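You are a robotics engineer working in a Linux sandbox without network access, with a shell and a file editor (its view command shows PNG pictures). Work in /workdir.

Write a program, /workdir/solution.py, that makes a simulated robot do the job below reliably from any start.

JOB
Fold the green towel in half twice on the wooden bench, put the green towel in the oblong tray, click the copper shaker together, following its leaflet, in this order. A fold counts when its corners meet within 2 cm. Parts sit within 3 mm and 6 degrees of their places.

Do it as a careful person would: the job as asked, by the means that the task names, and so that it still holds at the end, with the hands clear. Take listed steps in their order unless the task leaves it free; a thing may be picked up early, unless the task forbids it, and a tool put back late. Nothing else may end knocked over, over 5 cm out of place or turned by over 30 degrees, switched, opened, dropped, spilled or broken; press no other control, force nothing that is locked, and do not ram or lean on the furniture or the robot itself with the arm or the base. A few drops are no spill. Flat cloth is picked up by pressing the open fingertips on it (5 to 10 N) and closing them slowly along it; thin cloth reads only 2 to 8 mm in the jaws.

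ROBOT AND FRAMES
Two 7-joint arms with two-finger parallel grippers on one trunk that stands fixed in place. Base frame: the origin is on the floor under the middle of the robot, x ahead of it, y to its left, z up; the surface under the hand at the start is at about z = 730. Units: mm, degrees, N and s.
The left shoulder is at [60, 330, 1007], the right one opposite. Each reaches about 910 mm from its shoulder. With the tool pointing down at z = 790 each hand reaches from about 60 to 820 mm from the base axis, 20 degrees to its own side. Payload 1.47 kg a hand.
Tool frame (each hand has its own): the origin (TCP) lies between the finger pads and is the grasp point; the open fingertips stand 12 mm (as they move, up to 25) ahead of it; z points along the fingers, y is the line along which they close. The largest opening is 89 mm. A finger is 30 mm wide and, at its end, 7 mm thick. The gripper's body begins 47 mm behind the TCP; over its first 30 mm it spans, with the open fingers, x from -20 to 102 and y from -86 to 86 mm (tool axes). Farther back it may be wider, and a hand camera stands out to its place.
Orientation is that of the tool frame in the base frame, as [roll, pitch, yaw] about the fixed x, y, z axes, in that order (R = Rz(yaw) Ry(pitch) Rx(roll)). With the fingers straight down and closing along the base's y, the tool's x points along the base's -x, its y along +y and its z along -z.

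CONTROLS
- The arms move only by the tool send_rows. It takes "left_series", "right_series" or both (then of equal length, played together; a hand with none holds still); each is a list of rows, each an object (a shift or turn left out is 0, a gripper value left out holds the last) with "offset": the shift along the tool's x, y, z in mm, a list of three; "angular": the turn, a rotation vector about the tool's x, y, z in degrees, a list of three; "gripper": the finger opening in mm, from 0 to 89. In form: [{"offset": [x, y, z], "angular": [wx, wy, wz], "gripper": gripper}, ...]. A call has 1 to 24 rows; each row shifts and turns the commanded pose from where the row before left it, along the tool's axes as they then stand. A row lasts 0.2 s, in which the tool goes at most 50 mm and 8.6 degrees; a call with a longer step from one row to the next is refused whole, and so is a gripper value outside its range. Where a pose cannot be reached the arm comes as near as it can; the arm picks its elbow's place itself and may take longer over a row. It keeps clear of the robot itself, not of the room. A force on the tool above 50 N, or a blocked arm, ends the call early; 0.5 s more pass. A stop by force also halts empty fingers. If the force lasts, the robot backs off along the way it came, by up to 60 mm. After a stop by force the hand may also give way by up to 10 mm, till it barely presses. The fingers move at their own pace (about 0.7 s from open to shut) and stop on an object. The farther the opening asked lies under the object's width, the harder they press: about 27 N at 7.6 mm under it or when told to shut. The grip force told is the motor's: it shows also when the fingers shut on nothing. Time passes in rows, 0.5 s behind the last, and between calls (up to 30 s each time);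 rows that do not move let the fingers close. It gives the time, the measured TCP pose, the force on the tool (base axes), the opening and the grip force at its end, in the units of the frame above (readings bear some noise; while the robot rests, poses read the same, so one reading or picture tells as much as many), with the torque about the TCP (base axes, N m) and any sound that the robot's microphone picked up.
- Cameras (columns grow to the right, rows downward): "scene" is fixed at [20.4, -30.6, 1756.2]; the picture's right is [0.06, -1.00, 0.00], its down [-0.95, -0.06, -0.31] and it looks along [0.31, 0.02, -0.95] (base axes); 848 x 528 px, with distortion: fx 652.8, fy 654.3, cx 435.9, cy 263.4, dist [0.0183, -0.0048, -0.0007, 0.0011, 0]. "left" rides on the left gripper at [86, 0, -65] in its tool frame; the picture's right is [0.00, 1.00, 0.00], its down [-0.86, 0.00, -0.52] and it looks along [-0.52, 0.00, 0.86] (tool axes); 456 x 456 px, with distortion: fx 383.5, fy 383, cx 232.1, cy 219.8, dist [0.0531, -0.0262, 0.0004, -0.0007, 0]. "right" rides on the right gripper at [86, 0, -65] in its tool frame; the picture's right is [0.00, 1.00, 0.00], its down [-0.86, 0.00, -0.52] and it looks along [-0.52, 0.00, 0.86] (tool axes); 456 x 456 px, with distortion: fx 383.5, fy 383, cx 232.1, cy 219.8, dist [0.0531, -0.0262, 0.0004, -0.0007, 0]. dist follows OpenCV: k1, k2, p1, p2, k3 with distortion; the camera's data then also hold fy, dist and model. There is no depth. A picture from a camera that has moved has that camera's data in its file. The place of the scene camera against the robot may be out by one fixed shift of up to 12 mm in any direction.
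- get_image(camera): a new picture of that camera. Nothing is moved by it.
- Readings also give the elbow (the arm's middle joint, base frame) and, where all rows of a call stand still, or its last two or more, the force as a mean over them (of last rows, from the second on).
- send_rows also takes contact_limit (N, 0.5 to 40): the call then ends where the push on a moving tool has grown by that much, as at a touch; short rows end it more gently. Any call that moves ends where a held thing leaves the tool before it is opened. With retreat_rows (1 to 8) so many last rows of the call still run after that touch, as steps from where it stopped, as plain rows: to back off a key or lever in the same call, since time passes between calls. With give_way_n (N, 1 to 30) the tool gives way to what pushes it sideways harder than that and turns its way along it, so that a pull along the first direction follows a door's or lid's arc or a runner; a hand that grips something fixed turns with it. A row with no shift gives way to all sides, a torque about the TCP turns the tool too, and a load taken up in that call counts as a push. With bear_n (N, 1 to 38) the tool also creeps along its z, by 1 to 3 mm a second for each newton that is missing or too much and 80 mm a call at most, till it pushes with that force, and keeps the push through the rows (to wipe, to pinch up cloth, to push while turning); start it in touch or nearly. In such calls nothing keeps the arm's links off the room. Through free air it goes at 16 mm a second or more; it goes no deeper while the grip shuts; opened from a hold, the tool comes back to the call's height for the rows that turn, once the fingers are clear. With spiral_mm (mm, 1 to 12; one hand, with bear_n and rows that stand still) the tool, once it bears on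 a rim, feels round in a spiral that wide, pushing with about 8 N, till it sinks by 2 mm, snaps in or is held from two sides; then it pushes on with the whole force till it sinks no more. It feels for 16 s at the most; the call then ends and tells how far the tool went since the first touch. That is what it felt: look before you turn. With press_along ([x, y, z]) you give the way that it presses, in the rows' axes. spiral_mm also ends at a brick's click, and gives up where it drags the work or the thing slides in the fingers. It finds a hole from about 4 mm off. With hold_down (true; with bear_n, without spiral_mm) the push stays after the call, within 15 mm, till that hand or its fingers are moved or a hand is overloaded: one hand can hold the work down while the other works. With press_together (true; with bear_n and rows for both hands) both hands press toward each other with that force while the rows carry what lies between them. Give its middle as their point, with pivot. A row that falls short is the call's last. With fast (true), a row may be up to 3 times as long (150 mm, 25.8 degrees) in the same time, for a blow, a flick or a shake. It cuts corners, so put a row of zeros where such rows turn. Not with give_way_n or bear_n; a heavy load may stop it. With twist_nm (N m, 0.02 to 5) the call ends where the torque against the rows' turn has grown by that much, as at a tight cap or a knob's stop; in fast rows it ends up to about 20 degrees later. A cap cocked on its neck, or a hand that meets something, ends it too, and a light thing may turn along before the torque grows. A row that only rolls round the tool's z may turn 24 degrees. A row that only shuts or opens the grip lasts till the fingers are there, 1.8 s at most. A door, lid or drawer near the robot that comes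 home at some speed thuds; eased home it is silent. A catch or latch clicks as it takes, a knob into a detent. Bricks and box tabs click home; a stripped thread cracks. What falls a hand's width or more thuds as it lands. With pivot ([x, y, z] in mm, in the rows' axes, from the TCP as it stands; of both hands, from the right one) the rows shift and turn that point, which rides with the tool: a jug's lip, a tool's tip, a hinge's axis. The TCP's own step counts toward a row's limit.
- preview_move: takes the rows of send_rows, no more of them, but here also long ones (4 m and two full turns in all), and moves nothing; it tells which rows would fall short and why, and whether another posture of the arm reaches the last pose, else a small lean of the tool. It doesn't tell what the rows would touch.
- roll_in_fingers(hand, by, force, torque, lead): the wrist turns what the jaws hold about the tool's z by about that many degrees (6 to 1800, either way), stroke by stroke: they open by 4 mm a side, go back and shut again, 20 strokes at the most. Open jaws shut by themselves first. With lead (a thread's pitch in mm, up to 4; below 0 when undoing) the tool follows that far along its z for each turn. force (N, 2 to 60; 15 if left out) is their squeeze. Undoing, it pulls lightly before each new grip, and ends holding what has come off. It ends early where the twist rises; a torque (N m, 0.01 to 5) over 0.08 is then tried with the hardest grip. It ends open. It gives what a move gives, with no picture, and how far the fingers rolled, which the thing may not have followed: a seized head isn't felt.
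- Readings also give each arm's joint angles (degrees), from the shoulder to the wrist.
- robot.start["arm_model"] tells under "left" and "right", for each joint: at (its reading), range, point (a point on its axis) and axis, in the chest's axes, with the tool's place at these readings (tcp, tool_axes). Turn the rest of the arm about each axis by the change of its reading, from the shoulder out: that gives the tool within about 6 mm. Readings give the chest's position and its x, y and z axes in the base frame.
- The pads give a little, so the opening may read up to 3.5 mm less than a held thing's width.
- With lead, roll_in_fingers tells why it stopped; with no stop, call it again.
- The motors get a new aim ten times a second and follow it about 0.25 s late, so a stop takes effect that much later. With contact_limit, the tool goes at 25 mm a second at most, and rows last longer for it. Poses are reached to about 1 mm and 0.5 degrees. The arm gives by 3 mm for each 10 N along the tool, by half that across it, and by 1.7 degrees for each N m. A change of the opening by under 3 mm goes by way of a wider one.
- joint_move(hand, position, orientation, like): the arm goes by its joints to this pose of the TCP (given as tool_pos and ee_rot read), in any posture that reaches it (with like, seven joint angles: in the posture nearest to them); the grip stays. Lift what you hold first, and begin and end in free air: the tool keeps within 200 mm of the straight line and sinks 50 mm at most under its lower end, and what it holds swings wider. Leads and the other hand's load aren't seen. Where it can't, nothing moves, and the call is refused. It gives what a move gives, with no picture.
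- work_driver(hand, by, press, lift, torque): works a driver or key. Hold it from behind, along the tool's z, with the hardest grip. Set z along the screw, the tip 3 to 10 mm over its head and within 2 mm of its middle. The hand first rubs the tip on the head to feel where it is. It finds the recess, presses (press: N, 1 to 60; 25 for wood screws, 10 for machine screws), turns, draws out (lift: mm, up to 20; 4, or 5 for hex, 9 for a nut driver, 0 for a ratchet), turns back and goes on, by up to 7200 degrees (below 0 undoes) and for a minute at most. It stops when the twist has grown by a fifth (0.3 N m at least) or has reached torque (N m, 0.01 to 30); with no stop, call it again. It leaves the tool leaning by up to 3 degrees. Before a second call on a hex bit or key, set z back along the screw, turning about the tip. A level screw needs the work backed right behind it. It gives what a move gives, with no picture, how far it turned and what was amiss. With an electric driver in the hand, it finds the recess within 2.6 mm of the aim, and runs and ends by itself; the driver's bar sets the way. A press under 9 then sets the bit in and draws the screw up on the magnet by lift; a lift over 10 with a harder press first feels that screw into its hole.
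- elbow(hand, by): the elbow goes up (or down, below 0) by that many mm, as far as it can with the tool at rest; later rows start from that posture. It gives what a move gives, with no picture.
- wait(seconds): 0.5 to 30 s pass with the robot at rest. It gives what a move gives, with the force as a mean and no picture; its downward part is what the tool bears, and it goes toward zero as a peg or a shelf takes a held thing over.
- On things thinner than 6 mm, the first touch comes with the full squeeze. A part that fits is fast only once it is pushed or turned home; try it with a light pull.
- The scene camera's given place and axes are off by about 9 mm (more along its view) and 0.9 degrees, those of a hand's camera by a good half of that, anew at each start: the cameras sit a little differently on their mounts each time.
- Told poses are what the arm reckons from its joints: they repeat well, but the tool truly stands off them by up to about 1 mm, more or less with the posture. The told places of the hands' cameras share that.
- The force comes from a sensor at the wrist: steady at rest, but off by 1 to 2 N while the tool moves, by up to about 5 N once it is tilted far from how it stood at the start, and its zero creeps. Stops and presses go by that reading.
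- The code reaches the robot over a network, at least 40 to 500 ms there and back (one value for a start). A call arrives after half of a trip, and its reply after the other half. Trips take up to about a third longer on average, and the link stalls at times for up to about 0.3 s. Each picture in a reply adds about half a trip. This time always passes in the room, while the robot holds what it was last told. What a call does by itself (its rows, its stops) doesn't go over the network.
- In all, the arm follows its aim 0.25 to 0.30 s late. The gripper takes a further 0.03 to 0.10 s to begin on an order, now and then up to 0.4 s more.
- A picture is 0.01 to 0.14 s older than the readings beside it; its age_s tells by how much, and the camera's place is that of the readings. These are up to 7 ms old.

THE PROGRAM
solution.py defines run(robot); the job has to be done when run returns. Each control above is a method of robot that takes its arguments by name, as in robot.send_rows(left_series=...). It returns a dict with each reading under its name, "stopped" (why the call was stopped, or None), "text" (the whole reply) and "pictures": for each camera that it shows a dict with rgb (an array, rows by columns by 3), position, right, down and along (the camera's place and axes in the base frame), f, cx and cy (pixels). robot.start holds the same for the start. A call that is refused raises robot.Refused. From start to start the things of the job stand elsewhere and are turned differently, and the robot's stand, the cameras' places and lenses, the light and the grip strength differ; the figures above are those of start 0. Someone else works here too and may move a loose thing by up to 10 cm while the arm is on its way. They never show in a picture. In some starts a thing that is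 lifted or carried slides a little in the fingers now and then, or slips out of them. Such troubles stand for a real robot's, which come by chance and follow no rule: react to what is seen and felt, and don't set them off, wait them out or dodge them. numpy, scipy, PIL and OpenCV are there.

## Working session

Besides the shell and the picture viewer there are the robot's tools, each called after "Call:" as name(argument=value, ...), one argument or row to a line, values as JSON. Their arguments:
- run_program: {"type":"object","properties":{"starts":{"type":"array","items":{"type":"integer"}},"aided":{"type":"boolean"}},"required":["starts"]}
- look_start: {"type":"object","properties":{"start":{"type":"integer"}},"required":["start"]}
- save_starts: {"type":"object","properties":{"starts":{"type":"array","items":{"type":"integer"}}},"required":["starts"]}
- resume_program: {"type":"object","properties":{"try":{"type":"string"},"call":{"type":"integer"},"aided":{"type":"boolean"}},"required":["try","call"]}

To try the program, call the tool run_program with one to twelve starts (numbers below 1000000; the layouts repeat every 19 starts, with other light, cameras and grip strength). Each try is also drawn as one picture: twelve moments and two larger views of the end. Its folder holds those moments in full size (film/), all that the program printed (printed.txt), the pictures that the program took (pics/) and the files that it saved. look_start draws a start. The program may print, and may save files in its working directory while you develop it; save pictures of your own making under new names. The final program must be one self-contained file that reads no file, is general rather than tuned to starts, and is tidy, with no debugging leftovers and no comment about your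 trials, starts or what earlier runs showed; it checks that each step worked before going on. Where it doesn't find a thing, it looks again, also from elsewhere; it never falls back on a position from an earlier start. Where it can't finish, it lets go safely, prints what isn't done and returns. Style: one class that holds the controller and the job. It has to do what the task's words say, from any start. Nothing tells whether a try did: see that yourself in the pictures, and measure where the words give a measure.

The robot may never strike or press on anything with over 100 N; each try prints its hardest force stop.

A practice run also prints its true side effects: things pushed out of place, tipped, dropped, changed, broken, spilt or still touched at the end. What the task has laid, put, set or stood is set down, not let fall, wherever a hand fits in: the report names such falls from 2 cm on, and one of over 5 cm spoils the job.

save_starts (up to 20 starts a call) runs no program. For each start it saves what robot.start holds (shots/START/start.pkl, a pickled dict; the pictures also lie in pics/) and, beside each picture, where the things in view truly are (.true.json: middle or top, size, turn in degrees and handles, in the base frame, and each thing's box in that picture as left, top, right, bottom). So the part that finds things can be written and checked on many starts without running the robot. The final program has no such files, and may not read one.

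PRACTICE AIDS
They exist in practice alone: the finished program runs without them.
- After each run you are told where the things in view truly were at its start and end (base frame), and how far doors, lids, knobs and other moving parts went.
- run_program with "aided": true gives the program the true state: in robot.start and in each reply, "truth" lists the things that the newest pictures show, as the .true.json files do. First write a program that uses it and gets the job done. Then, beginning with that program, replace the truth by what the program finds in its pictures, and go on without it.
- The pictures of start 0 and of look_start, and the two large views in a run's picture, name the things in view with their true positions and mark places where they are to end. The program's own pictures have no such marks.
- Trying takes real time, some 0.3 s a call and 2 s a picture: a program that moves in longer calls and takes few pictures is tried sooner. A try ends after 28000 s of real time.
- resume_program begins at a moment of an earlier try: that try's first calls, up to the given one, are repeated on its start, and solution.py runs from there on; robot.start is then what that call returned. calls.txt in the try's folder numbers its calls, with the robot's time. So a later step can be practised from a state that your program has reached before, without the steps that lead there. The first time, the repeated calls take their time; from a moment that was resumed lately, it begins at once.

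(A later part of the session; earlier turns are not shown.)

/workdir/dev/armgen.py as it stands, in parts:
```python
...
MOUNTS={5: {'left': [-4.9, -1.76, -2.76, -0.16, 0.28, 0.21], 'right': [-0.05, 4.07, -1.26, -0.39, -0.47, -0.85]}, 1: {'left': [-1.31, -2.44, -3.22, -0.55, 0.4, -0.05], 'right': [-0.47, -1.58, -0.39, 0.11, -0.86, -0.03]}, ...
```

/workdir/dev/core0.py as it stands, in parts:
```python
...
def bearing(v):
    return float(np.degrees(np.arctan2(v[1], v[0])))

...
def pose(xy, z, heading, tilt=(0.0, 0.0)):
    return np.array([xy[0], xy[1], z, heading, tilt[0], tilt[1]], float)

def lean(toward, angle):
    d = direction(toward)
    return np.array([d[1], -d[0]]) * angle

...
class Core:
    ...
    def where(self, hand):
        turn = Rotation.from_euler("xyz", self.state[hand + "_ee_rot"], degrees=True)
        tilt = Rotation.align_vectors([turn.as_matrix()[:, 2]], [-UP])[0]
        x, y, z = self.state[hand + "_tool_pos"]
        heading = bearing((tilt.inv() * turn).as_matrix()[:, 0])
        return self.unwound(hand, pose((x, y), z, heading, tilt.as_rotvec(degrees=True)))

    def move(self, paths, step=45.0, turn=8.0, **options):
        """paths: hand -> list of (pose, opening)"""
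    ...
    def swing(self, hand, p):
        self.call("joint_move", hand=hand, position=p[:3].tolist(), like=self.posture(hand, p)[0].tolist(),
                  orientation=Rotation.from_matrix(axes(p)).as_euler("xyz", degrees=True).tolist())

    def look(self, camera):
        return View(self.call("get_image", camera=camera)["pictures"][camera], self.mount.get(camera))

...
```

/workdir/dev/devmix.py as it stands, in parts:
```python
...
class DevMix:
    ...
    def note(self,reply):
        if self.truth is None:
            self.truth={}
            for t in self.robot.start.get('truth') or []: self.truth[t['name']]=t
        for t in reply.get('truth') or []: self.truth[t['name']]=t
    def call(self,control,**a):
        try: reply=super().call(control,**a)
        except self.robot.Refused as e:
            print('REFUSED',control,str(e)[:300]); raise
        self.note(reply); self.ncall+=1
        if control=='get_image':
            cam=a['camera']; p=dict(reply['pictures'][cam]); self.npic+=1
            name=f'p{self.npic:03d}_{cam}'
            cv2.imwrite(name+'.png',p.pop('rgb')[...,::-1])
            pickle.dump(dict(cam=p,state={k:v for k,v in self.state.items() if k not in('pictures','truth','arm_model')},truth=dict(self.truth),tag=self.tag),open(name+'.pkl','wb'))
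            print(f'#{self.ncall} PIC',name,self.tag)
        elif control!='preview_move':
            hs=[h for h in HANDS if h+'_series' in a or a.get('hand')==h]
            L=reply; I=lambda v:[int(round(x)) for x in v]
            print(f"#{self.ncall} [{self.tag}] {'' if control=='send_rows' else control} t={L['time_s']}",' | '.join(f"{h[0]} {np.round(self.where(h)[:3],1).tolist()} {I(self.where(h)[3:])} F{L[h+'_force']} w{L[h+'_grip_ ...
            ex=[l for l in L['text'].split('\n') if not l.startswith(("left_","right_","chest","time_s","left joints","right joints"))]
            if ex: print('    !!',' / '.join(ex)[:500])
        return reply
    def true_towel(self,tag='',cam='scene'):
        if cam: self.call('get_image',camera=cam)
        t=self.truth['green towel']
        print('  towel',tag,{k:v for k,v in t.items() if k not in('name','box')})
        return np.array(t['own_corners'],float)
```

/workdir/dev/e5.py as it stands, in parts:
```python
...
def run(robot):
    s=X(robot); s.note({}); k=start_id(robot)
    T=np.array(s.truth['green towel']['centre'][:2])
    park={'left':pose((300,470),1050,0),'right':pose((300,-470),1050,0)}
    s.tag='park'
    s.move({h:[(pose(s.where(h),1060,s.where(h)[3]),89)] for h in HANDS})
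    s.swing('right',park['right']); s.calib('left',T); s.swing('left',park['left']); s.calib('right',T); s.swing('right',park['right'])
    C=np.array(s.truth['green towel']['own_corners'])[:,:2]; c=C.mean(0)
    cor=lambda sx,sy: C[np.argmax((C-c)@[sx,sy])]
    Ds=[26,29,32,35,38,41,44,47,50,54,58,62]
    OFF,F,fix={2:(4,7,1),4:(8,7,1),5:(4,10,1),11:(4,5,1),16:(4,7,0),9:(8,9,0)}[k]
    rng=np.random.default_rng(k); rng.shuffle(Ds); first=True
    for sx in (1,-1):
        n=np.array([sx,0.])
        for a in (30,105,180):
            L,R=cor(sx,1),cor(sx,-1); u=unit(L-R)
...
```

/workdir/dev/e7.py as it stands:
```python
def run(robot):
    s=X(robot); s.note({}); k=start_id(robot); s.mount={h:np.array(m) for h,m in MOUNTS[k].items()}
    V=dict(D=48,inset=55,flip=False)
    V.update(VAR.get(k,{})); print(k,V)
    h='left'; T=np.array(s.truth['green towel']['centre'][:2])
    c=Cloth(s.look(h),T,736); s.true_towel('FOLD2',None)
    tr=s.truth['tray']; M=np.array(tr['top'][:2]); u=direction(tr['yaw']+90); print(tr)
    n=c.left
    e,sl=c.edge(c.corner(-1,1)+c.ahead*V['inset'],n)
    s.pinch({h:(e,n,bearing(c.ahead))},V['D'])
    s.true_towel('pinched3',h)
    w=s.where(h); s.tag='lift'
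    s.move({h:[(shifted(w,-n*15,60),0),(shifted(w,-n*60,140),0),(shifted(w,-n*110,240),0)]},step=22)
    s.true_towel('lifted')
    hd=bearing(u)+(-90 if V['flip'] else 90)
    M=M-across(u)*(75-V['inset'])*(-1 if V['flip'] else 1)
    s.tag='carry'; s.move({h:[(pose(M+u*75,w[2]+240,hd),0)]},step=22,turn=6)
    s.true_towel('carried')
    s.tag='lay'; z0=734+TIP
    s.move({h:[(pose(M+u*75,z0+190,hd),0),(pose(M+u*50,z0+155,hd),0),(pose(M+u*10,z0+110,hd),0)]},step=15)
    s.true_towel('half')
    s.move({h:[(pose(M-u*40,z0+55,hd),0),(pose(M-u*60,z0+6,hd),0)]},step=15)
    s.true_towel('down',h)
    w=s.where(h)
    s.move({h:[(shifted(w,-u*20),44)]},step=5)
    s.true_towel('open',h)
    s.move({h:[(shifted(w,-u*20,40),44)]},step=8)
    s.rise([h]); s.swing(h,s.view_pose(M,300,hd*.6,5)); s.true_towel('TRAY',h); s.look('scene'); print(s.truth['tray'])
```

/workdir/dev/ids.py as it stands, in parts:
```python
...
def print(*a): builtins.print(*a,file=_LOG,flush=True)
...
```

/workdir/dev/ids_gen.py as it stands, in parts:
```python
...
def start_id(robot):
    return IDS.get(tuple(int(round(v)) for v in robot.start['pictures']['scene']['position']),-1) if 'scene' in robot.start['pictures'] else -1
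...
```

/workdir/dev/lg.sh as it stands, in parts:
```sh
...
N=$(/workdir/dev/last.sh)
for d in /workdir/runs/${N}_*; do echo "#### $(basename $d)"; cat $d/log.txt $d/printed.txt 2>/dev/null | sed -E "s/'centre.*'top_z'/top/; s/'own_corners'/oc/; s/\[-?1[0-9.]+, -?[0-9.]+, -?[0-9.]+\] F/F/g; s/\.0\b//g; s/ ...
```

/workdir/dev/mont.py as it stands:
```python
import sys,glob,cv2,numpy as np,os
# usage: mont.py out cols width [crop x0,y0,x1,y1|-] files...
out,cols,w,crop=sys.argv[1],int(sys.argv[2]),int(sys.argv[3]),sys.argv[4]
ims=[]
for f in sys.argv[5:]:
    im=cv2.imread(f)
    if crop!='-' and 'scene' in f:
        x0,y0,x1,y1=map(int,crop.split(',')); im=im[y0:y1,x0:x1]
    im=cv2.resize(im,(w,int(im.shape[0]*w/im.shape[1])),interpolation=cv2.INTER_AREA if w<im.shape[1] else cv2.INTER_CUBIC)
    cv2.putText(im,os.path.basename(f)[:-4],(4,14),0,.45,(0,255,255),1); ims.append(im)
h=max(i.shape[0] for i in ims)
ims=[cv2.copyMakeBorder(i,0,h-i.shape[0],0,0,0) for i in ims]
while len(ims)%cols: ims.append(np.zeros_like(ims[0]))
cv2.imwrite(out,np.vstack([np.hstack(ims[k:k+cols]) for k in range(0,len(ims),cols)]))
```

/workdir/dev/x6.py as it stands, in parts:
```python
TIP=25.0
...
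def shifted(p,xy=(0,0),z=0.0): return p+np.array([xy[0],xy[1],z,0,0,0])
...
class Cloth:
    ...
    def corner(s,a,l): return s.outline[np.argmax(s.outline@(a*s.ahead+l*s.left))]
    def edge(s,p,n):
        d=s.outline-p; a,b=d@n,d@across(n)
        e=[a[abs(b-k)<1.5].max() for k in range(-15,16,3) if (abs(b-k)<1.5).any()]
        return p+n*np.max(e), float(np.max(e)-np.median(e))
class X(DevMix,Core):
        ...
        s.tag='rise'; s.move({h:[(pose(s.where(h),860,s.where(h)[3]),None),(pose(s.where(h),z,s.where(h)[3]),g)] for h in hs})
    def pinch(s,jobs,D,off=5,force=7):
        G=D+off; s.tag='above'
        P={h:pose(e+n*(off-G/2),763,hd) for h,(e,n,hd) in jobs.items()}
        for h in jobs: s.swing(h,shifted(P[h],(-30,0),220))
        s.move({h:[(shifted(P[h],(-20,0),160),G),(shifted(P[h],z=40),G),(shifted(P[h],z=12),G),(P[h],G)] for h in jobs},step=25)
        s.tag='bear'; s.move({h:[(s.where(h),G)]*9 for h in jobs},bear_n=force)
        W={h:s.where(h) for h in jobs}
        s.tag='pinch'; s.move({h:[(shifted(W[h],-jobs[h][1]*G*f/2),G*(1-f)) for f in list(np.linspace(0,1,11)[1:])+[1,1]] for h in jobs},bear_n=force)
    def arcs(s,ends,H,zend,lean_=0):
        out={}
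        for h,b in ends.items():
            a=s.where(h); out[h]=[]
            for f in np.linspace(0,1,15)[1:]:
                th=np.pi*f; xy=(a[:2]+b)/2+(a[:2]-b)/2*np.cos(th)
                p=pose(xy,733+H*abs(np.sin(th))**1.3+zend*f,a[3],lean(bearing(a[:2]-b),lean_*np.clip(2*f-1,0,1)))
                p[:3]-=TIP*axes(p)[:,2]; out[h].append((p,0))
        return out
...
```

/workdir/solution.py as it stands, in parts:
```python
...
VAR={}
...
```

```bash
cd /workdir; for d in runs/009_start1 runs/010_start4; do grep -E "towel |\[pinch\]|\[bear\]|\[lift\]|!!" $d/log.txt | sed -E "s/'centre.*'top_z'/top/; s/\.0\b//g; s/J\[.*//; s/'own_corners'//" | cut -c1-170; done; python3 dev/mont.py my/a.png 5 360 - runs/009_start1/p*left.png runs/010_start4/p*left.png
```

```text
  towel FOLD2 {top: 750, : [[376, 245, 732], [384, 246, 731], [372, 243, 746], [372, 252, 743]], 'lies_open': 0.28}
#4 [bear]  t=105.7 l [427.6, 239.4, 755] [3, -1, 0] F[-1.4, -1.3, 6.9] w53.6 g1.3 
#5 [pinch]  t=108.8 l [429.2, 215.4, 758.9] [4, 0, 0] F[-0.6, 1.6, 6.8] w6.4 g3.4 
  towel pinched3 {top: 770, : [[399, 221, 754], [387, 233, 731], [389, 204, 761], [398, 216, 770]], 'lies_open': 0.25}
#7 [lift]  t=112.7 l [435.9, 104.9, 994.8] [3, 0, 0] F[-0.1, 0, 0] w2.9 g28 
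  towel lifted {top: 1005, : [[404, 105, 988], [312, 117, 738], [396, 87, 996], [404, 102, 1005]], 'lies_open': 0.12}
  towel carried {top: 1009, : [[611, 317, 992], [626, 233, 739], [616, 307, 1002], [613, 315, 1009]], 'lies_open': 0.12}
  towel half {top: 879, : [[543, 324, 864], [624, 233, 750], [549, 312, 872], [548, 321, 879]], 'lies_open': 0.17}
  towel down {top: 785, : [[471, 332, 761], [618, 235, 759], [478, 319, 771], [475, 327, 775]], 'lies_open': 0.23}
  towel open {top: 783, : [[444, 329, 735], [619, 236, 760], [454, 321, 749], [442, 329, 744]], 'lies_open': 0.25}
  towel TRAY {top: 783, : [[444, 329, 735], [619, 236, 760], [454, 321, 749], [442, 329, 744]], 'lies_open': 0.25}
  towel FOLD2 {top: 758, : [[321, 242, 743], [317, 242, 731], [326, 243, 758], [346, 252, 736]], 'lies_open': 0.27}
#4 [bear]  t=105.6 l [374.6, 231.9, 755.2] [-6, 0, 0] F[-1.8, -1.1, 7.2] w53.6 g1.6 
#5 [pinch]  t=108.8 l [373, 206.9, 758.7] [-6, 0, 0] F[-0.5, 2.3, 8.6] w7.2 g5 
  towel pinched3 {top: 769, : [[323, 240, 741], [320, 239, 731], [330, 209, 765], [351, 229, 745]], 'lies_open': 0.25}
#7 [lift]  t=112.7 l [360.7, 95.3, 994.5] [-6, 0, 0] F[-0.1, 0, -0.2] w2.9 g26.7 
  towel lifted {top: 1000, : [[323, 240, 744], [318, 240, 731], [318, 99, 1000], [337, 113, 990]], 'lies_open': 0.2}
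  towel carried {top: 1004, : [[324, 239, 733], [325, 237, 737], [499, 308, 1004], [485, 324, 994]], 'lies_open': 0.22}
  towel half {top: 875, : [[325, 238, 732], [326, 235, 736], [433, 313, 875], [420, 328, 865]], 'lies_open': 0.26}
  towel down {top: 790, : [[325, 238, 731], [326, 235, 736], [358, 323, 769], [351, 342, 759]], 'lies_open': 0.27}
  towel open {top: 782, : [[325, 238, 732], [326, 236, 736], [343, 326, 752], [343, 340, 739]], 'lies_open': 0.29}
  towel TRAY {top: 782, : [[325, 238, 732], [326, 236, 736], [344, 325, 752], [343, 340, 740]], 'lies_open': 0.29}
```

View /workdir/my/a.png

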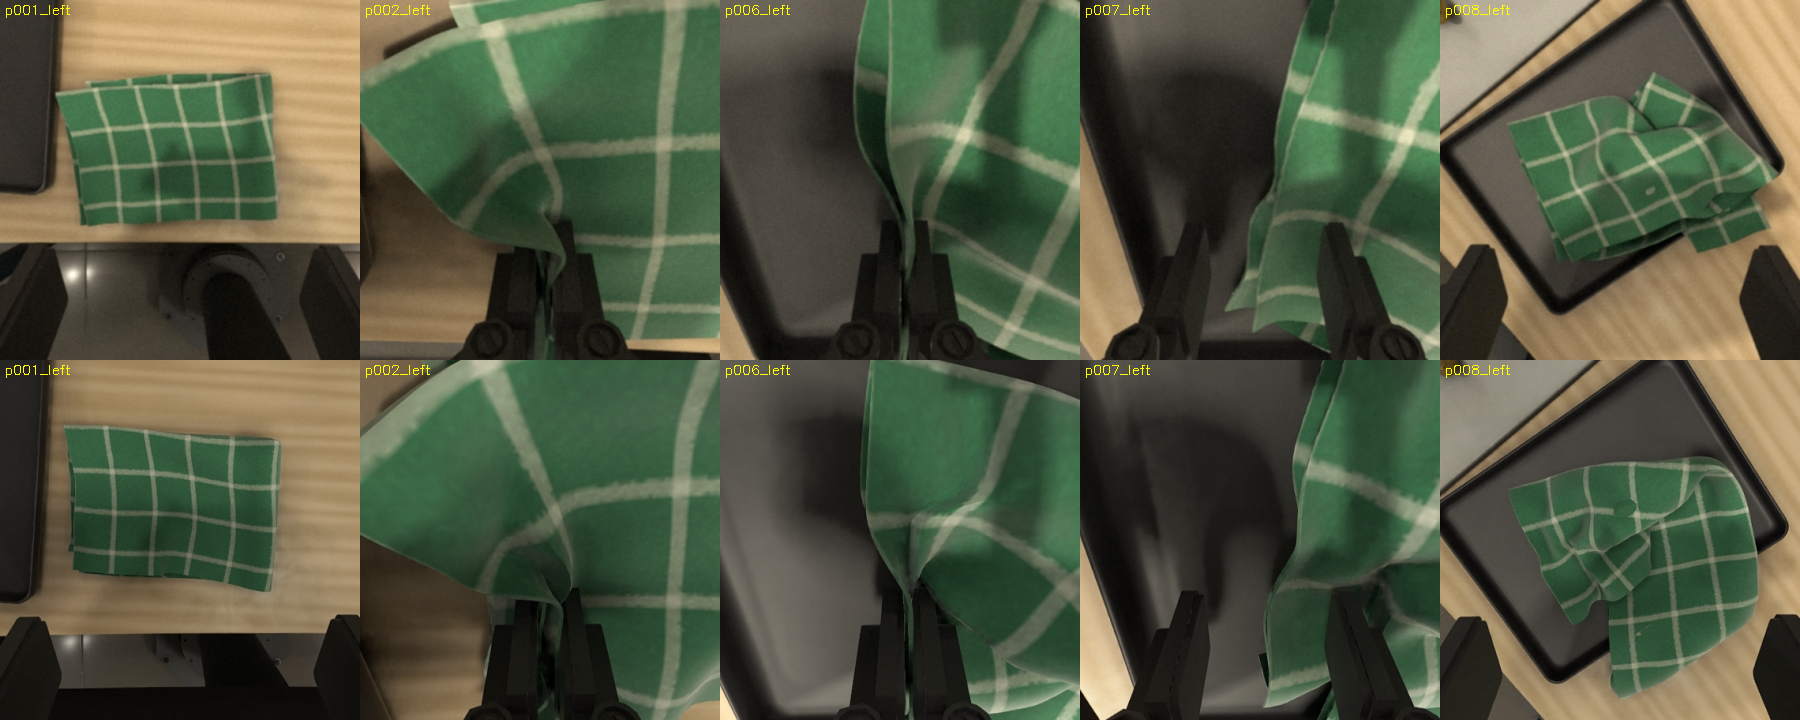

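```bash
cd /workdir; grep -hE "\[pinch\]|\[bear\]" runs/008_start{1,4,14,2}/log.txt | sed -E "s/\.0\b//g; s/J\[[^|]*//g; s/t=[0-9.]+//" | cut -c1-170
```

```text
#20 [bear]   l [677.4, 190.8, 755.5] [-90, 0, 0] F[-1.5, 0.5, 7.3] w41.6 g1.2 | r [676.7, -105.8, 755.4] [90, 0, 0] F[-1.1, 0.1, 6.6] w41.6 g1.2 
#21 [pinch]   l [658.5, 190.7, 756.1] [-90, 0, 0] F[1.2, -0.2, 6.3] w2.9 g12.7 | r [658.4, -105.7, 756.2] [90, 0, -1] F[1.8, 0.3, 6.4] w2.9 g9.9 
#35 [bear]   l [436.9, -152.7, 755.4] [3, 0, 0] F[-0.7, 0.5, 6.7] w45.6 g1.4 
#36 [pinch]   l [436.4, -133.3, 757.1] [3, 0, 0] F[0.2, -1.9, 6.9] w6.7 g9.4 
#58 [bear]   l [459.8, 64.8, 756.2] [4, 0, 0] F[-1.8, 0.5, 6.8] w47.7 g0.8 
#59 [pinch]   l [459.1, 86.1, 758.2] [3, -1, 0] F[-0.5, -1.7, 6.6] w9.1 g27.4 
#20 [bear]   l [599.6, 221.4, 755.3] [-91, 0, 0] F[-1.3, 0.3, 7.1] w41.2 g1.2 | r [589.4, -159, 754.5] [89, 0, 0] F[-1.1, -0.4, 7.1] w41.6 g0.8 
#21 [pinch]   l [581.2, 221.7, 756.3] [-91, 0, 0] F[1.4, -0.1, 6.5] w2.9 g11.6 | r [571.6, -157.8, 755.7] [89, 0, 0] F[1.9, 0.6, 7] w2.9 g8.4 
#35 [bear]   l [352.8, -165.3, 755.9] [-3, 0, 0] F[-0.5, 0.8, 6.6] w38.7 g1.4 
#36 [pinch]   l [353.5, -148.5, 756.5] [-3, 0, 0] F[-0.3, -1.9, 7.1] w5.6 g17.6 
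#58 [bear]   l [372.9, 51.7, 757.2] [-6, 0, 0] F[-1.9, 0.6, 7] w38.4 g0.6 
#59 [pinch]   l [375.8, 68.7, 758.4] [-6, 0, 0] F[0.2, -1.5, 7.5] w7.5 g18.6 
#20 [bear]   l [602.1, 272.5, 754.7] [-91, 0, 0] F[-1.2, 0, 7.1] w41.5 g1.5 | r [591, -85.5, 754.9] [88, 0, 0] F[-1, -1, 7.3] w41.5 g1.8 
#21 [pinch]   l [583.8, 273.1, 755.5] [-92, 0, 0] F[1.8, 0.1, 7] w2.5 g27.8 | r [572.8, -84.3, 755.8] [88, 0, 0] F[1.6, -0.2, 5.9] w2.8 g13.2 
#35 [bear]   l [363.9, -92.2, 754.7] [1, 0, 0] F[-0.3, 0.7, 6.8] w45.6 g1.5 
#36 [pinch]   l [363.8, -72.8, 756.4] [2, 0, 0] F[0.6, -1.7, 7.3] w5.9 g10.3 
#58 [bear]   l [372.8, 122.4, 755.8] [1, 0, 0] F[-1, 0.8, 6.8] w47.1 g1 
#59 [pinch]   l [374, 143.5, 757.7] [0, 0, -1] F[0.1, -2.1, 7.1] w4.3 g6.1 
#20 [bear]   l [649.3, 195, 754.6] [-91, 0, 0] F[-0.5, 0.7, 6.3] w41.6 g0.5 | r [641, -133.2, 754.9] [89, 0, 0] F[-1.3, -0.7, 7.5] w41.2 g1.2 
#21 [pinch]   l [630.8, 195.1, 755.7] [-92, 0, 0] F[1.4, 0.2, 6.7] w3.2 g5.9 | r [622.8, -132.7, 755.6] [89, 0, -1] F[1, -0.3, 7.7] w2.8 g6.8 
#35 [bear]   l [428.7, -167.3, 755.4] [1, 0, 0] F[-1, 1.4, 7.1] w41.6 g1.1 
#36 [pinch]   l [428.4, -149.1, 756.3] [1, 0, 0] F[-0.6, -1.1, 7.5] w2.8 g4.3 
#58 [bear]   l [414.6, 42.2, 756.7] [0, 0, 0] F[-1, 0.7, 6.9] w48 g1.1 
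#59 [pinch]   l [414.9, 64, 758.6] [-1, -1, 0] F[-0.3, -1.8, 6.4] w5.2 g3.3 
```

```bash
cd /workdir/dev; python3 - <<'E'
s=open('x6.py').read()
a=s.index("    def pinch("); b=s.index("    def arcs(")
s=s[:a]+'''    def pinch(s,jobs,D,off=5,force=7,tilt=0,tilt2=None):
        G=D+off; s.tag='above'; tilt2=tilt if tilt2 is None else tilt2
        P={h:pose(e+n*(off-G/2+TIP*np.sin(np.radians(tilt))),765,hd,lean(bearing(-n),tilt)) for h,(e,n,hd) in jobs.items()}
        for h in jobs: s.swing(h,shifted(P[h],(-30,0),220))
        s.move({h:[(shifted(P[h],(-20,0),160),G),(shifted(P[h],z=40),G),(shifted(P[h],z=12),G),(P[h],G)] for h in jobs},step=25)
        s.tag='bear'; s.move({h:[(s.where(h),G)]*9 for h in jobs},bear_n=force)
        W={h:s.where(h) for h in jobs}
        def at(h,f):
            p=shifted(W[h],-jobs[h][1]*G*f/2); p[4:]+=lean(bearing(-jobs[h][1]),(tilt2-tilt)*min(1,2*f)); return p
        s.tag='pinch'; s.move({h:[(at(h,f),G*(1-f)) for f in list(np.linspace(0,1,11)[1:])+[1,1]] for h in jobs},bear_n=force)
'''+s[b:]
open('x6.py','w').write(s)
s=open('devmix.py').read()
s=s.replace("F{L[h+'_force']} w","F{L[h+'_force']} M{L[h+'_moment']} w")
open('devmix.py','w').write(s)
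s=open('e7.py').read()
s=s.replace("V['D'])","V['D'],V['off'],V['force'],V['tilt'],V['tilt2'])").replace("flip=False)","flip=False,tilt=4,tilt2=7,off=6,force=8)")
open('e7.py','w').write(s)
E
cat > mk.sh <<'E'
#!/bin/bash
cd /workdir/dev; (cat core0.py vis0.py ids_gen.py armgen.py devmix.py x6.py; echo "VAR=$2"; cat $1) > ../solution.py
E
cat > tl.sh <<'E'
#!/bin/bash
cd /workdir; for d in $(ls -d runs/* | sort | tail -${1:-1}); do echo "## $d"; grep -E "${2:-towel |\[pinch\]|\[bear\]|\[lift\]|!!}" $d/log.txt | sed -E "s/'centre.*'top_z'/top/; s/\.0\b//g; s/J\[[^|]*//g; s/'own_corners'//; s/, /,/g; s/'lies_open'//" | cut -c1-190; cat $d/printed.txt | tail -5; done
E
chmod +x mk.sh tl.sh; ./mk.sh e7.py "{}"
```

```text
(no output)
```

Call:
resume_program(
  try="008_start1",
  call=53,
  aided=true,
)

```text
start 1: the program ran to its end; ended at 131 s after 21 calls; force stops 0; side effects: none; picture: runs/011_start1/film.png
truly, at the start (base frame, mm): green towel middle [537.0, 39.0, 731.0], its own corners [[690.0, 255.0, 731.0], [390.0, 253.0, 731.0], [390.0, -170.0, 731.0], [690.0, -166.0, 732.0]], 100% lying open; wooden bench top [649.0, -251.0, 730.0], turned 90.0 degrees; tray top [541.0, 354.0, 734.0], turned -89.0 degrees; shaker boot middle [499.0, -354.0, 739.0], turned -81.0 degrees; shaker tin middle [654.0, -279.0, 774.0], turned 81.0 degrees; strainer middle [495.0, -266.0, 737.0], turned -4.0 degrees; shaker dome middle [405.0, -267.0, 751.0], turned -80.0 degrees; shaker cap middle [381.0, -362.0, 739.0], turned -176.0 degrees; blue box inner wall middle [528.0, -451.0, 731.0], turned to 0.0 degrees (shut 90.0, open 0.0); blue box wall top middle [528.0, -478.0, 731.0], turned to -0.0 degrees (shut 90.0, open 0.0); blue box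 front wall middle [528.0, -505.0, 731.0], turned to -0.0 degrees (shut 90.0, open 0.0); blue box right front ear middle [413.0, -504.0, 731.0], turned to -0.0 degrees (shut 90.0, open 0.0); brandy middle [712.0, -429.0, 739.0], turned -90.0 degrees; blue box left front ear middle [644.0, -504.0, 731.0], turned to -0.0 degrees (shut 90.0, open 0.0); oblong tray middle [541.0, 354.0, 740.0], turned -89.0 degrees; curacao middle [712.0, -534.0, 739.0], turned -90.0 degrees
truly, at the end (base frame, mm): green towel middle [565.0, 366.0, 746.0], its own corners [[462.0, 314.0, 735.0], [593.0, 292.0, 741.0], [442.0, 314.0, 748.0], [447.0, 317.0, 738.0]], 25% lying open; tray top [544.0, 375.0, 734.0], turned -95.0 degrees; shaker boot middle [499.0, -354.0, 739.0], turned -81.0 degrees; shaker tin middle [654.0, -279.0, 774.0], turned 81.0 degrees; strainer middle [495.0, -266.0, 737.0], turned -4.0 degrees; shaker dome middle [405.0, -267.0, 751.0], turned -80.0 degrees; shaker cap middle [381.0, -362.0, 739.0], turned -176.0 degrees; oblong tray middle [544.0, 375.0, 740.0], turned -95.0 degrees; ring handle middle [505.0, 580.0, 760.0], turned 90.0 degrees; green shot cup middle [590.0, 580.0, 758.0], turned 90.0 degrees; yellow shot cup middle [670.0, 580.0, 758.0], turned 90.0 degrees; blue box right side middle [413.0, -616.0, 731.0], turned to 0.0 degrees (shut 90.0, open 0.0); blue shot cup middle [590.0, 655.0, 758.0], turned 90.0 degrees; cover ring middle [505.0, 655.0, 736.0], turned 90.0 degrees; red shot cup middle [670.0, 655.0, 758.0], turned 90.0 degrees; blue box inner wall middle [528.0, -451.0, 731.0], turned to 0.0 degrees (shut 90.0, open 0.0)
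truly, parts that move: blue box inner wall turns from 90 (shut) to 0 (open) degrees: 0 at the start, 0 to 0 on the way, 0 at the end; blue box wall top turns from 90 (shut) to 0 (open) degrees: -0 at the start, -0 to -0 on the way, -0 at the end; blue box front wall turns from 90 (shut) to 0 (open) degrees: -0 at the start, -0 to -0 on the way, -0 at the end; blue box right front ear turns from 90 (shut) to 0 (open) degrees: -0 at the start, -0 to -0 on the way, -0 at the end; blue box left front ear turns from 90 (shut) to 0 (open) degrees: -0 at the start, -0 to -0 on the way, -0 at the end; blue box right side turns from 90 (shut) to 0 (open) degrees: 0 at the start, 0 to 0 on the way, 0 at the end
```

Call:
resume_program(
  try="008_start4",
  call=53,
  aided=true,
)

```text
start 4: the program ran to its end; ended at 132 s after 21 calls; force stops 0; side effects: none; picture: runs/012_start4/film.png
truly, at the start (base frame, mm): green towel middle [455.0, 29.0, 731.0], its own corners [[613.0, 244.0, 731.0], [312.0, 247.0, 731.0], [304.0, -176.0, 731.0], [604.0, -179.0, 732.0]], 100% lying open; wooden bench top [549.0, -251.0, 730.0], turned 90.0 degrees; shaker boot middle [462.0, -243.0, 739.0], turned 174.0 degrees; shaker tin middle [525.0, -385.0, 774.0], turned 73.0 degrees; strainer middle [342.0, -294.0, 737.0], turned 156.0 degrees; shaker dome middle [570.0, -266.0, 751.0], turned 119.0 degrees; shaker cap middle [361.0, -215.0, 739.0], turned -96.0 degrees; shaker leaflet middle [737.0, -161.0, 863.0], turned -89.0 degrees; blue box inner wall middle [428.0, -451.0, 731.0], turned to 0.0 degrees (shut 90.0, open 0.0); blue box wall top middle [428.0, -478.0, 731.0], turned to -0.0 degrees (shut 90.0, open 0.0); blue box front wall middle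 [428.0, -505.0, 731.0], turned to -0.0 degrees (shut 90.0, open 0.0); blue box left front ear middle [544.0, -504.0, 731.0], turned to -0.0 degrees (shut 90.0, open 0.0); brandy middle [612.0, -430.0, 739.0], turned -90.0 degrees; curacao middle [612.0, -535.0, 739.0], turned -90.0 degrees; blue box right front ear middle [313.0, -504.0, 731.0], turned to -0.0 degrees (shut 90.0, open 0.0); blue box middle [428.0, -616.0, 731.0], turned -180.0 degrees
truly, at the end (base frame, mm): green towel middle [450.0, 377.0, 746.0], its own corners [[351.0, 310.0, 748.0], [483.0, 278.0, 757.0], [352.0, 320.0, 765.0], [345.0, 342.0, 738.0]], 27% lying open; wooden bench top [549.0, -251.0, 730.0], turned 90.0 degrees; tray top [430.0, 376.0, 734.0], turned -95.0 degrees; shaker boot middle [462.0, -243.0, 739.0], turned 174.0 degrees; shaker tin middle [525.0, -385.0, 774.0], turned 73.0 degrees; strainer middle [342.0, -294.0, 737.0], turned 156.0 degrees; shaker dome middle [570.0, -266.0, 751.0], turned 119.0 degrees; shaker cap middle [361.0, -216.0, 739.0], turned -96.0 degrees; oblong tray middle [430.0, 376.0, 740.0], turned -95.0 degrees; ring handle middle [405.0, 580.0, 760.0], turned 90.0 degrees; green shot cup middle [490.0, 580.0, 758.0], turned 90.0 degrees; blue box right front ear middle [313.0, -504.0, 731.0], turned to -0.0 degrees (shut 90.0, open 0.0); yellow shot cup middle [570.0, 580.0, 758.0], turned 90.0 degrees; blue box wall top middle [428.0, -478.0, 731.0], turned to -0.0 degrees (shut 90.0, open 0.0); blue box inner wall middle [428.0, -451.0, 731.0], turned to 0.0 degrees (shut 90.0, open 0.0); blue box front wall middle [428.0, -505.0, 731.0], turned to -0.0 degrees (shut 90.0, open 0.0)
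truly, parts that move: blue box inner wall turns from 90 (shut) to 0 (open) degrees: 0 at the start, 0 to 0 on the way, 0 at the end; blue box wall top turns from 90 (shut) to 0 (open) degrees: -0 at the start, -0 to -0 on the way, -0 at the end; blue box front wall turns from 90 (shut) to 0 (open) degrees: -0 at the start, -0 to -0 on the way, -0 at the end; blue box left front ear turns from 90 (shut) to 0 (open) degrees: -0 at the start, -0 to -0 on the way, -0 at the end; blue box right front ear turns from 90 (shut) to 0 (open) degrees: -0 at the start, -0 to -0 on the way, -0 at the end; blue box right side turns from 90 (shut) to 0 (open) degrees: 0 at the start, 0 to 0 on the way, 0 at the end; blue box right back ear turns from 90 (shut) to 0 (open) degrees: 0 at the start, 0 to 0 on the way, 0 at the end
```

```bash
cd /workdir; dev/tl.sh 2;  python3 dev/mont.py my/a.png 5 360 - runs/011*/p*left.png runs/012*/p*left.png
```

```text
## runs/011_start1
  towel FOLD2 {top: 750,: [[376,245,732],[384,246,731],[372,243,746],[372,252,743]],: 0.28}
#4 [bear]  t=105.7 l [426.5,241.4,753.8] [4,-4,0] F[-2.8,0.7,8.1] M[0.14,0.09,0.08] w54.4 g1.6 
#5 [pinch]  t=108.9 l [430.5,215,759.3] [4,-7,-1] F[-0.1,2.4,8.2] M[-0.07,0.01,0] w7.7 g9 
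  towel pinched3 {top: 764,: [[389,228,733],[394,223,731],[380,213,757],[383,227,746]],: 0.25}
#7 [lift]  t=112.7 l [435.9,104.1,994.8] [4,-7,0] F[-0.2,0.2,-0.8] M[0.01,-0.01,0] w2.9 g27.5 
  towel lifted {top: 1003,: [[388,105,974],[354,111,750],[400,78,1001],[386,103,986]],: 0.11}
  towel carried {top: 1007,: [[606,300,979],[602,287,748],[635,305,1003],[609,299,990]],: 0.11}
  towel half {top: 876,: [[537,307,846],[593,291,737],[569,312,872],[543,305,859]],: 0.18}
  towel down {top: 780,: [[470,317,750],[593,292,741],[509,332,778],[467,317,759]],: 0.23}
  towel open {top: 779,: [[462,314,735],[593,292,741],[442,314,748],[447,317,738]],: 0.26}
  towel TRAY {top: 779,: [[462,314,735],[593,292,741],[442,314,748],[447,317,738]],: 0.25}
## runs/012_start4
  towel FOLD2 {top: 758,: [[321,242,743],[317,242,731],[326,243,758],[346,252,736]],: 0.27}
#4 [bear]  t=105.6 l [372.4,235,754] [-5,-4,0] F[-3.4,1.4,9.3] M[0.07,0,0.05] w54.9 g1.1 
#5 [pinch]  t=108.8 l [371.2,208.5,758.1] [-6,-7,0] F[-0.2,2.2,7.3] M[-0.04,-0.04,0.03] w7.5 g8.4 
  towel pinched3 {top: 765,: [[330,228,732],[326,227,731],[332,219,764],[350,223,742]],: 0.24}
#7 [lift]  t=112.7 l [359.6,98.2,995] [-6,-7,1] F[-0.4,0.1,-0.5] M[-0.01,-0.06,0.01] w3.2 g26.5 
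  towel lifted {top: 1002,: [[312,91,972],[283,91,743],[318,103,1002],[341,110,981]],: 0.11}
  towel carried {top: 1006,: [[510,305,977],[504,258,753],[502,311,1006],[490,330,985]],: 0.12}
  towel half {top: 877,: [[448,309,845],[493,278,755],[440,315,877],[425,333,856]],: 0.18}
  towel down {top: 777,: [[362,319,759],[482,278,757],[367,322,777],[358,341,756]],: 0.25}
  towel open {top: 765,: [[351,310,748],[482,278,757],[350,321,763],[345,342,737]],: 0.27}
  towel TRAY {top: 765,: [[351,310,748],[483,278,757],[352,320,765],[345,342,738]],: 0.27}
```

View /workdir/my/a.png

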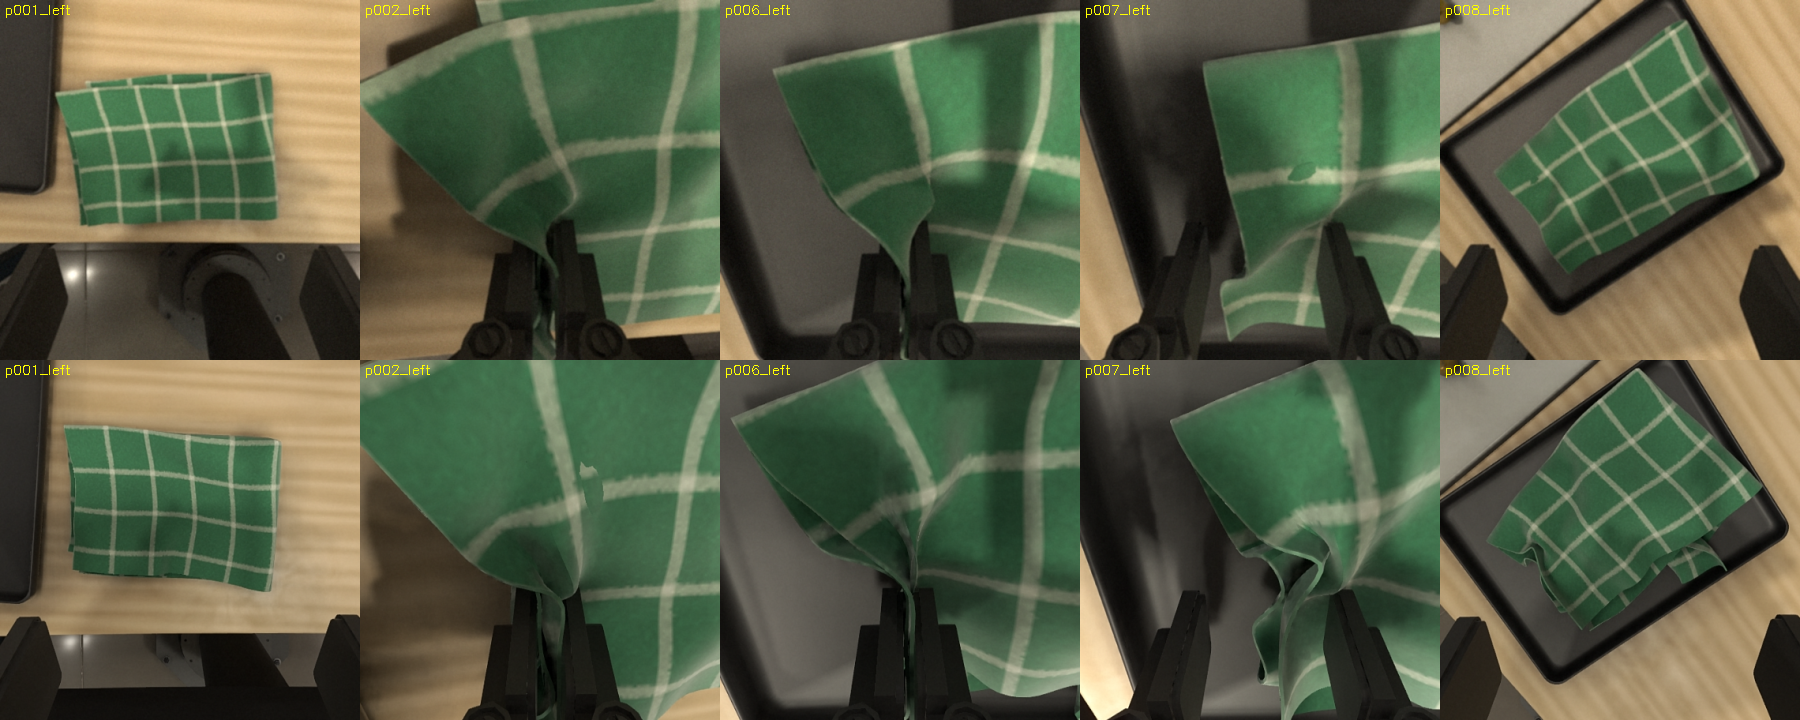

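```bash
cd /workdir/dev; cat > e8.py <<'E'
def run(robot):
    s=X(robot); s.note({}); k=start_id(robot); s.mount={h:np.array(m) for h,m in MOUNTS[k].items()}
    V=dict(D=48,inset=18,tilt=2,off=6,force=20)
    V.update(VAR.get(k,{})); print(k,V)
    h='left'; T=np.array(s.truth['green towel']['centre'][:2])
    c=Cloth(s.look(h),T,736); s.true_towel('FOLD2',None)
    n=c.left
    e,sl=c.edge(c.corner(-1,1)+c.ahead*V['inset'],n)
    G=V['D']+V['off']
    P=pose(e+n*(V['off']-G/2+TIP*np.sin(np.radians(V['tilt']))),762,bearing(c.ahead),lean(bearing(-n),V['tilt']))
    s.move({h:[(shifted(P,z=60),G),(shifted(P,z=12),G),(P,G)]},step=35)
    s.tag='bear'; s.move({h:[(s.where(h),G)]*9},bear_n=V['force'])
    s.tag='pinch'
    for f in (.2,.4,.6,.8,1):
        w=s.where(h); s.move({h:[(shifted(w,-n*G*.05),G*(1.1-f)),(shifted(w,-n*G*.1),G*(1-f))]},bear_n=V['force']); s.true_towel(f,None)
    s.look(h)
    w=s.where(h); s.tag='lift'
    s.move({h:[(shifted(w,-n*15,60),0)]},step=22)
    s.true_towel('lifted',h)
E
./mk.sh e8.py "{4:dict(D=70,force=10,tilt=2.5)}"
```

```text
(no output)
```

Call:
resume_program(
  try="008_start1",
  call=53,
  aided=true,
)

```text
start 1: the program ran to its end; ended at 112 s after 11 calls; force stops 0; side effects: sk towel is still touched; picture: runs/013_start1/film.png
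truly, at the start (base frame, mm): green towel middle [537.0, 39.0, 731.0], its own corners [[690.0, 255.0, 731.0], [390.0, 253.0, 731.0], [390.0, -170.0, 731.0], [690.0, -166.0, 732.0]], 100% lying open; wooden bench top [649.0, -251.0, 730.0], turned 90.0 degrees; tray top [541.0, 354.0, 734.0], turned -89.0 degrees; shaker boot middle [499.0, -354.0, 739.0], turned -81.0 degrees; shaker tin middle [654.0, -279.0, 774.0], turned 81.0 degrees; strainer middle [495.0, -266.0, 737.0], turned -4.0 degrees; shaker dome middle [405.0, -267.0, 751.0], turned -80.0 degrees; shaker cap middle [381.0, -362.0, 739.0], turned -176.0 degrees; blue box inner wall middle [528.0, -451.0, 731.0], turned to 0.0 degrees (shut 90.0, open 0.0); blue box wall top middle [528.0, -478.0, 731.0], turned to -0.0 degrees (shut 90.0, open 0.0); blue box front wall middle [528.0, -505.0, 731.0], turned to -0.0 degrees (shut 90.0, open 0.0); blue box right front ear middle [413.0, -504.0, 731.0], turned to -0.0 degrees (shut 90.0, open 0.0); brandy middle [712.0, -429.0, 739.0], turned -90.0 degrees; blue box left front ear middle [644.0, -504.0, 731.0], turned to -0.0 degrees (shut 90.0, open 0.0); oblong tray middle [541.0, 354.0, 740.0], turned -89.0 degrees; curacao middle [712.0, -534.0, 739.0], turned -90.0 degrees
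truly, at the end (base frame, mm): green towel middle [448.0, 146.0, 750.0], its own corners [[382.0, 196.0, 789.0], [389.0, 196.0, 781.0], [377.0, 190.0, 822.0], [378.0, 196.0, 805.0]], 23% lying open; tray top [544.0, 375.0, 734.0], turned -95.0 degrees; shaker boot middle [499.0, -354.0, 739.0], turned -81.0 degrees; shaker tin middle [654.0, -279.0, 774.0], turned 81.0 degrees; strainer middle [495.0, -266.0, 737.0], turned -4.0 degrees; shaker dome middle [405.0, -267.0, 751.0], turned -80.0 degrees; shaker cap middle [381.0, -362.0, 739.0], turned -176.0 degrees; oblong tray middle [544.0, 375.0, 740.0], turned -95.0 degrees; blue box right side middle [413.0, -616.0, 731.0], turned to 0.0 degrees (shut 90.0, open 0.0); blue box inner wall middle [528.0, -451.0, 731.0], turned to 0.0 degrees (shut 90.0, open 0.0); ring handle middle [505.0, 580.0, 760.0], turned 90.0 degrees; green shot cup middle [590.0, 580.0, 758.0], turned 90.0 degrees
truly, parts that move: blue box inner wall turns from 90 (shut) to 0 (open) degrees: 0 at the start, 0 to 0 on the way, 0 at the end; blue box wall top turns from 90 (shut) to 0 (open) degrees: -0 at the start, -0 to -0 on the way, -0 at the end; blue box front wall turns from 90 (shut) to 0 (open) degrees: -0 at the start, -0 to -0 on the way, -0 at the end; blue box right front ear turns from 90 (shut) to 0 (open) degrees: -0 at the start, -0 to -0 on the way, -0 at the end; blue box left front ear turns from 90 (shut) to 0 (open) degrees: -0 at the start, -0 to -0 on the way, -0 at the end; blue box right side turns from 90 (shut) to 0 (open) degrees: 0 at the start, 0 to 0 on the way, 0 at the end
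```

Call:
resume_program(
  try="008_start4",
  call=53,
  aided=true,
)

```text
start 4: the program ran to its end; ended at 112 s after 11 calls; force stops 0; side effects: sk towel is still touched; picture: runs/014_start4/film.png
truly, at the start (base frame, mm): green towel middle [455.0, 29.0, 731.0], its own corners [[613.0, 244.0, 731.0], [312.0, 247.0, 731.0], [304.0, -176.0, 731.0], [604.0, -179.0, 732.0]], 100% lying open; wooden bench top [549.0, -251.0, 730.0], turned 90.0 degrees; shaker boot middle [462.0, -243.0, 739.0], turned 174.0 degrees; shaker tin middle [525.0, -385.0, 774.0], turned 73.0 degrees; strainer middle [342.0, -294.0, 737.0], turned 156.0 degrees; shaker dome middle [570.0, -266.0, 751.0], turned 119.0 degrees; shaker cap middle [361.0, -215.0, 739.0], turned -96.0 degrees; shaker leaflet middle [737.0, -161.0, 863.0], turned -89.0 degrees; blue box inner wall middle [428.0, -451.0, 731.0], turned to 0.0 degrees (shut 90.0, open 0.0); blue box wall top middle [428.0, -478.0, 731.0], turned to -0.0 degrees (shut 90.0, open 0.0); blue box front wall middle [428.0, -505.0, 731.0], turned to -0.0 degrees (shut 90.0, open 0.0); blue box left front ear middle [544.0, -504.0, 731.0], turned to -0.0 degrees (shut 90.0, open 0.0); brandy middle [612.0, -430.0, 739.0], turned -90.0 degrees; curacao middle [612.0, -535.0, 739.0], turned -90.0 degrees; blue box right front ear middle [313.0, -504.0, 731.0], turned to -0.0 degrees (shut 90.0, open 0.0); blue box middle [428.0, -616.0, 731.0], turned -180.0 degrees
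truly, at the end (base frame, mm): green towel middle [381.0, 128.0, 756.0], its own corners [[314.0, 176.0, 799.0], [315.0, 176.0, 790.0], [320.0, 177.0, 818.0], [337.0, 174.0, 798.0]], 21% lying open; wooden bench top [549.0, -251.0, 730.0], turned 90.0 degrees; tray top [430.0, 376.0, 734.0], turned -95.0 degrees; shaker boot middle [462.0, -243.0, 739.0], turned 174.0 degrees; shaker tin middle [525.0, -385.0, 774.0], turned 73.0 degrees; strainer middle [342.0, -294.0, 737.0], turned 156.0 degrees; shaker dome middle [570.0, -266.0, 751.0], turned 119.0 degrees; shaker cap middle [361.0, -216.0, 739.0], turned -96.0 degrees; oblong tray middle [430.0, 376.0, 740.0], turned -95.0 degrees; blue box right front ear middle [313.0, -504.0, 731.0], turned to -0.0 degrees (shut 90.0, open 0.0); blue box wall top middle [428.0, -478.0, 731.0], turned to -0.0 degrees (shut 90.0, open 0.0); blue box inner wall middle [428.0, -451.0, 731.0], turned to 0.0 degrees (shut 90.0, open 0.0); blue box front wall middle [428.0, -505.0, 731.0], turned to -0.0 degrees (shut 90.0, open 0.0); blue box right side middle [313.0, -616.0, 731.0], turned to 0.0 degrees (shut 90.0, open 0.0); blue box middle [428.0, -616.0, 731.0], turned -180.0 degrees; blue box left front ear middle [544.0, -504.0, 731.0], turned to -0.0 degrees (shut 90.0, open 0.0)
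truly, parts that move: blue box inner wall turns from 90 (shut) to 0 (open) degrees: 0 at the start, 0 to 0 on the way, 0 at the end; blue box wall top turns from 90 (shut) to 0 (open) degrees: -0 at the start, -0 to -0 on the way, -0 at the end; blue box front wall turns from 90 (shut) to 0 (open) degrees: -0 at the start, -0 to -0 on the way, -0 at the end; blue box left front ear turns from 90 (shut) to 0 (open) degrees: -0 at the start, -0 to -0 on the way, -0 at the end; blue box right front ear turns from 90 (shut) to 0 (open) degrees: -0 at the start, -0 to -0 on the way, -0 at the end; blue box right side turns from 90 (shut) to 0 (open) degrees: 0 at the start, 0 to 0 on the way, 0 at the end
```

```bash
cd /workdir; dev/tl.sh 2
```

```text
## runs/013_start1
  towel FOLD2 {top: 750,: [[376,245,732],[384,246,731],[372,243,746],[372,252,743]],: 0.28}
#3 [bear]  t=103.4 l [393.1,235.3,752.9] [4,-2,0] F[-5.5,0.4,20.2] M[0.12,0.17,0.11] w56.8 g6.1 
#4 [pinch]  t=104.5 l [393.9,235.1,754.1] [4,-1,0] F[-2.7,10.7,21.4] M[0.58,0.23,-0.07] w46.7 g8.9 
  towel 0.2 {top: 751,: [[380,255,732],[388,256,731],[376,252,750],[378,255,751]],: 0.28}
#5 [pinch]  t=105.8 l [394.5,227.7,755.3] [4,-2,0] F[-2.6,6.9,19.2] M[0.45,0.17,-0.01] w33.9 g3.9 
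  towel 0.4 {top: 771,: [[381,240,734],[390,240,731],[382,226,771],[379,241,753]],: 0.26}
#6 [pinch]  t=106.9 l [395.4,222.1,755.7] [4,-2,0] F[-2.4,7.2,18.6] M[0.24,0.12,-0.05] w24.8 g8.2 
  towel 0.6 {top: 772,: [[382,231,734],[391,230,731],[381,211,770],[379,231,751]],: 0.26}
#7 [pinch]  t=108.3 l [397.4,214.2,758] [4,-3,-1] F[-1.2,4.6,22.4] M[-0.07,0.11,-0.03] w14.1 g12.8 
  towel 0.8 {top: 774,: [[385,218,737],[393,219,731],[380,208,771],[381,219,753]],: 0.25}
#8 [pinch]  t=110 l [397.6,209.3,758.7] [4,-3,-1] F[-0.3,4.2,20.5] M[-0.15,0.06,-0.02] w9.6 g27.6 
  towel 1 {top: 774,: [[385,212,737],[393,212,731],[380,205,770],[382,212,753]],: 0.25}
#10 [lift]  t=111.6 l [393.9,194,810.2] [4,-2,0] F[0,0,0] M[0.01,-0.01,0] w8 g24.6 
  towel lifted {top: 825,: [[382,196,789],[389,196,782],[377,190,822],[378,196,805]],: 0.23}
## runs/014_start4
  towel FOLD2 {top: 758,: [[321,242,743],[317,242,731],[326,243,758],[346,252,736]],: 0.27}
#3 [bear]  t=103.1 l [337.5,224.5,748.2] [-6,-3,0] F[-2.1,0.8,8.1] M[0.04,0,0.01] w77.2 g2.9 
#4 [pinch]  t=104.2 l [339.8,219.2,751.5] [-6,-2,0] F[-1.9,8.2,19.8] M[0.61,0.06,0.03] w64 g8.2 
  towel 0.2 {top: 758,: [[324,248,739],[323,248,731],[330,247,752],[349,248,737]],: 0.27}
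#5 [pinch]  t=105.4 l [336.1,209.6,754.9] [-6,-2,0] F[0.4,0.5,3] M[-0.02,-0.05,0.02] w46.4 g0.2 
  towel 0.4 {top: 758,: [[319,232,738],[321,232,731],[329,232,758],[344,229,737]],: 0.26}
#6 [pinch]  t=107.1 l [336.8,202.2,755.9] [-6,-3,0] F[-0.2,2.6,10.7] M[0.03,-0.01,-0.02] w31.6 g2.6 
  towel 0.6 {top: 758,: [[320,217,738],[321,217,731],[328,217,758],[344,214,737]],: 0.25}
#7 [pinch]  t=108.7 l [336.1,193.8,757.9] [-6,-3,0] F[-0.6,1.2,11.7] M[-0.09,-0.04,0.03] w13.7 g1 
  towel 0.8 {top: 765,: [[320,200,743],[321,200,733],[325,201,762],[342,198,741]],: 0.24}
#8 [pinch]  t=109.9 l [335.3,186.9,758.1] [-6,-3,0] F[-0.1,2.8,11.2] M[-0.07,-0.01,0.02] w7.5 g23.4 
  towel 1 {top: 765,: [[319,191,743],[320,190,734],[324,191,762],[341,188,742]],: 0.23}
#10 [lift]  t=111.6 l [331.2,173.2,814.2] [-6,-3,0] F[-0.3,-0.3,-0.3] M[0,-0.02,0.01] w7.2 g22.9 
  towel lifted {top: 821,: [[314,176,799],[315,176,790],[320,177,818],[337,174,798]],: 0.21}
```

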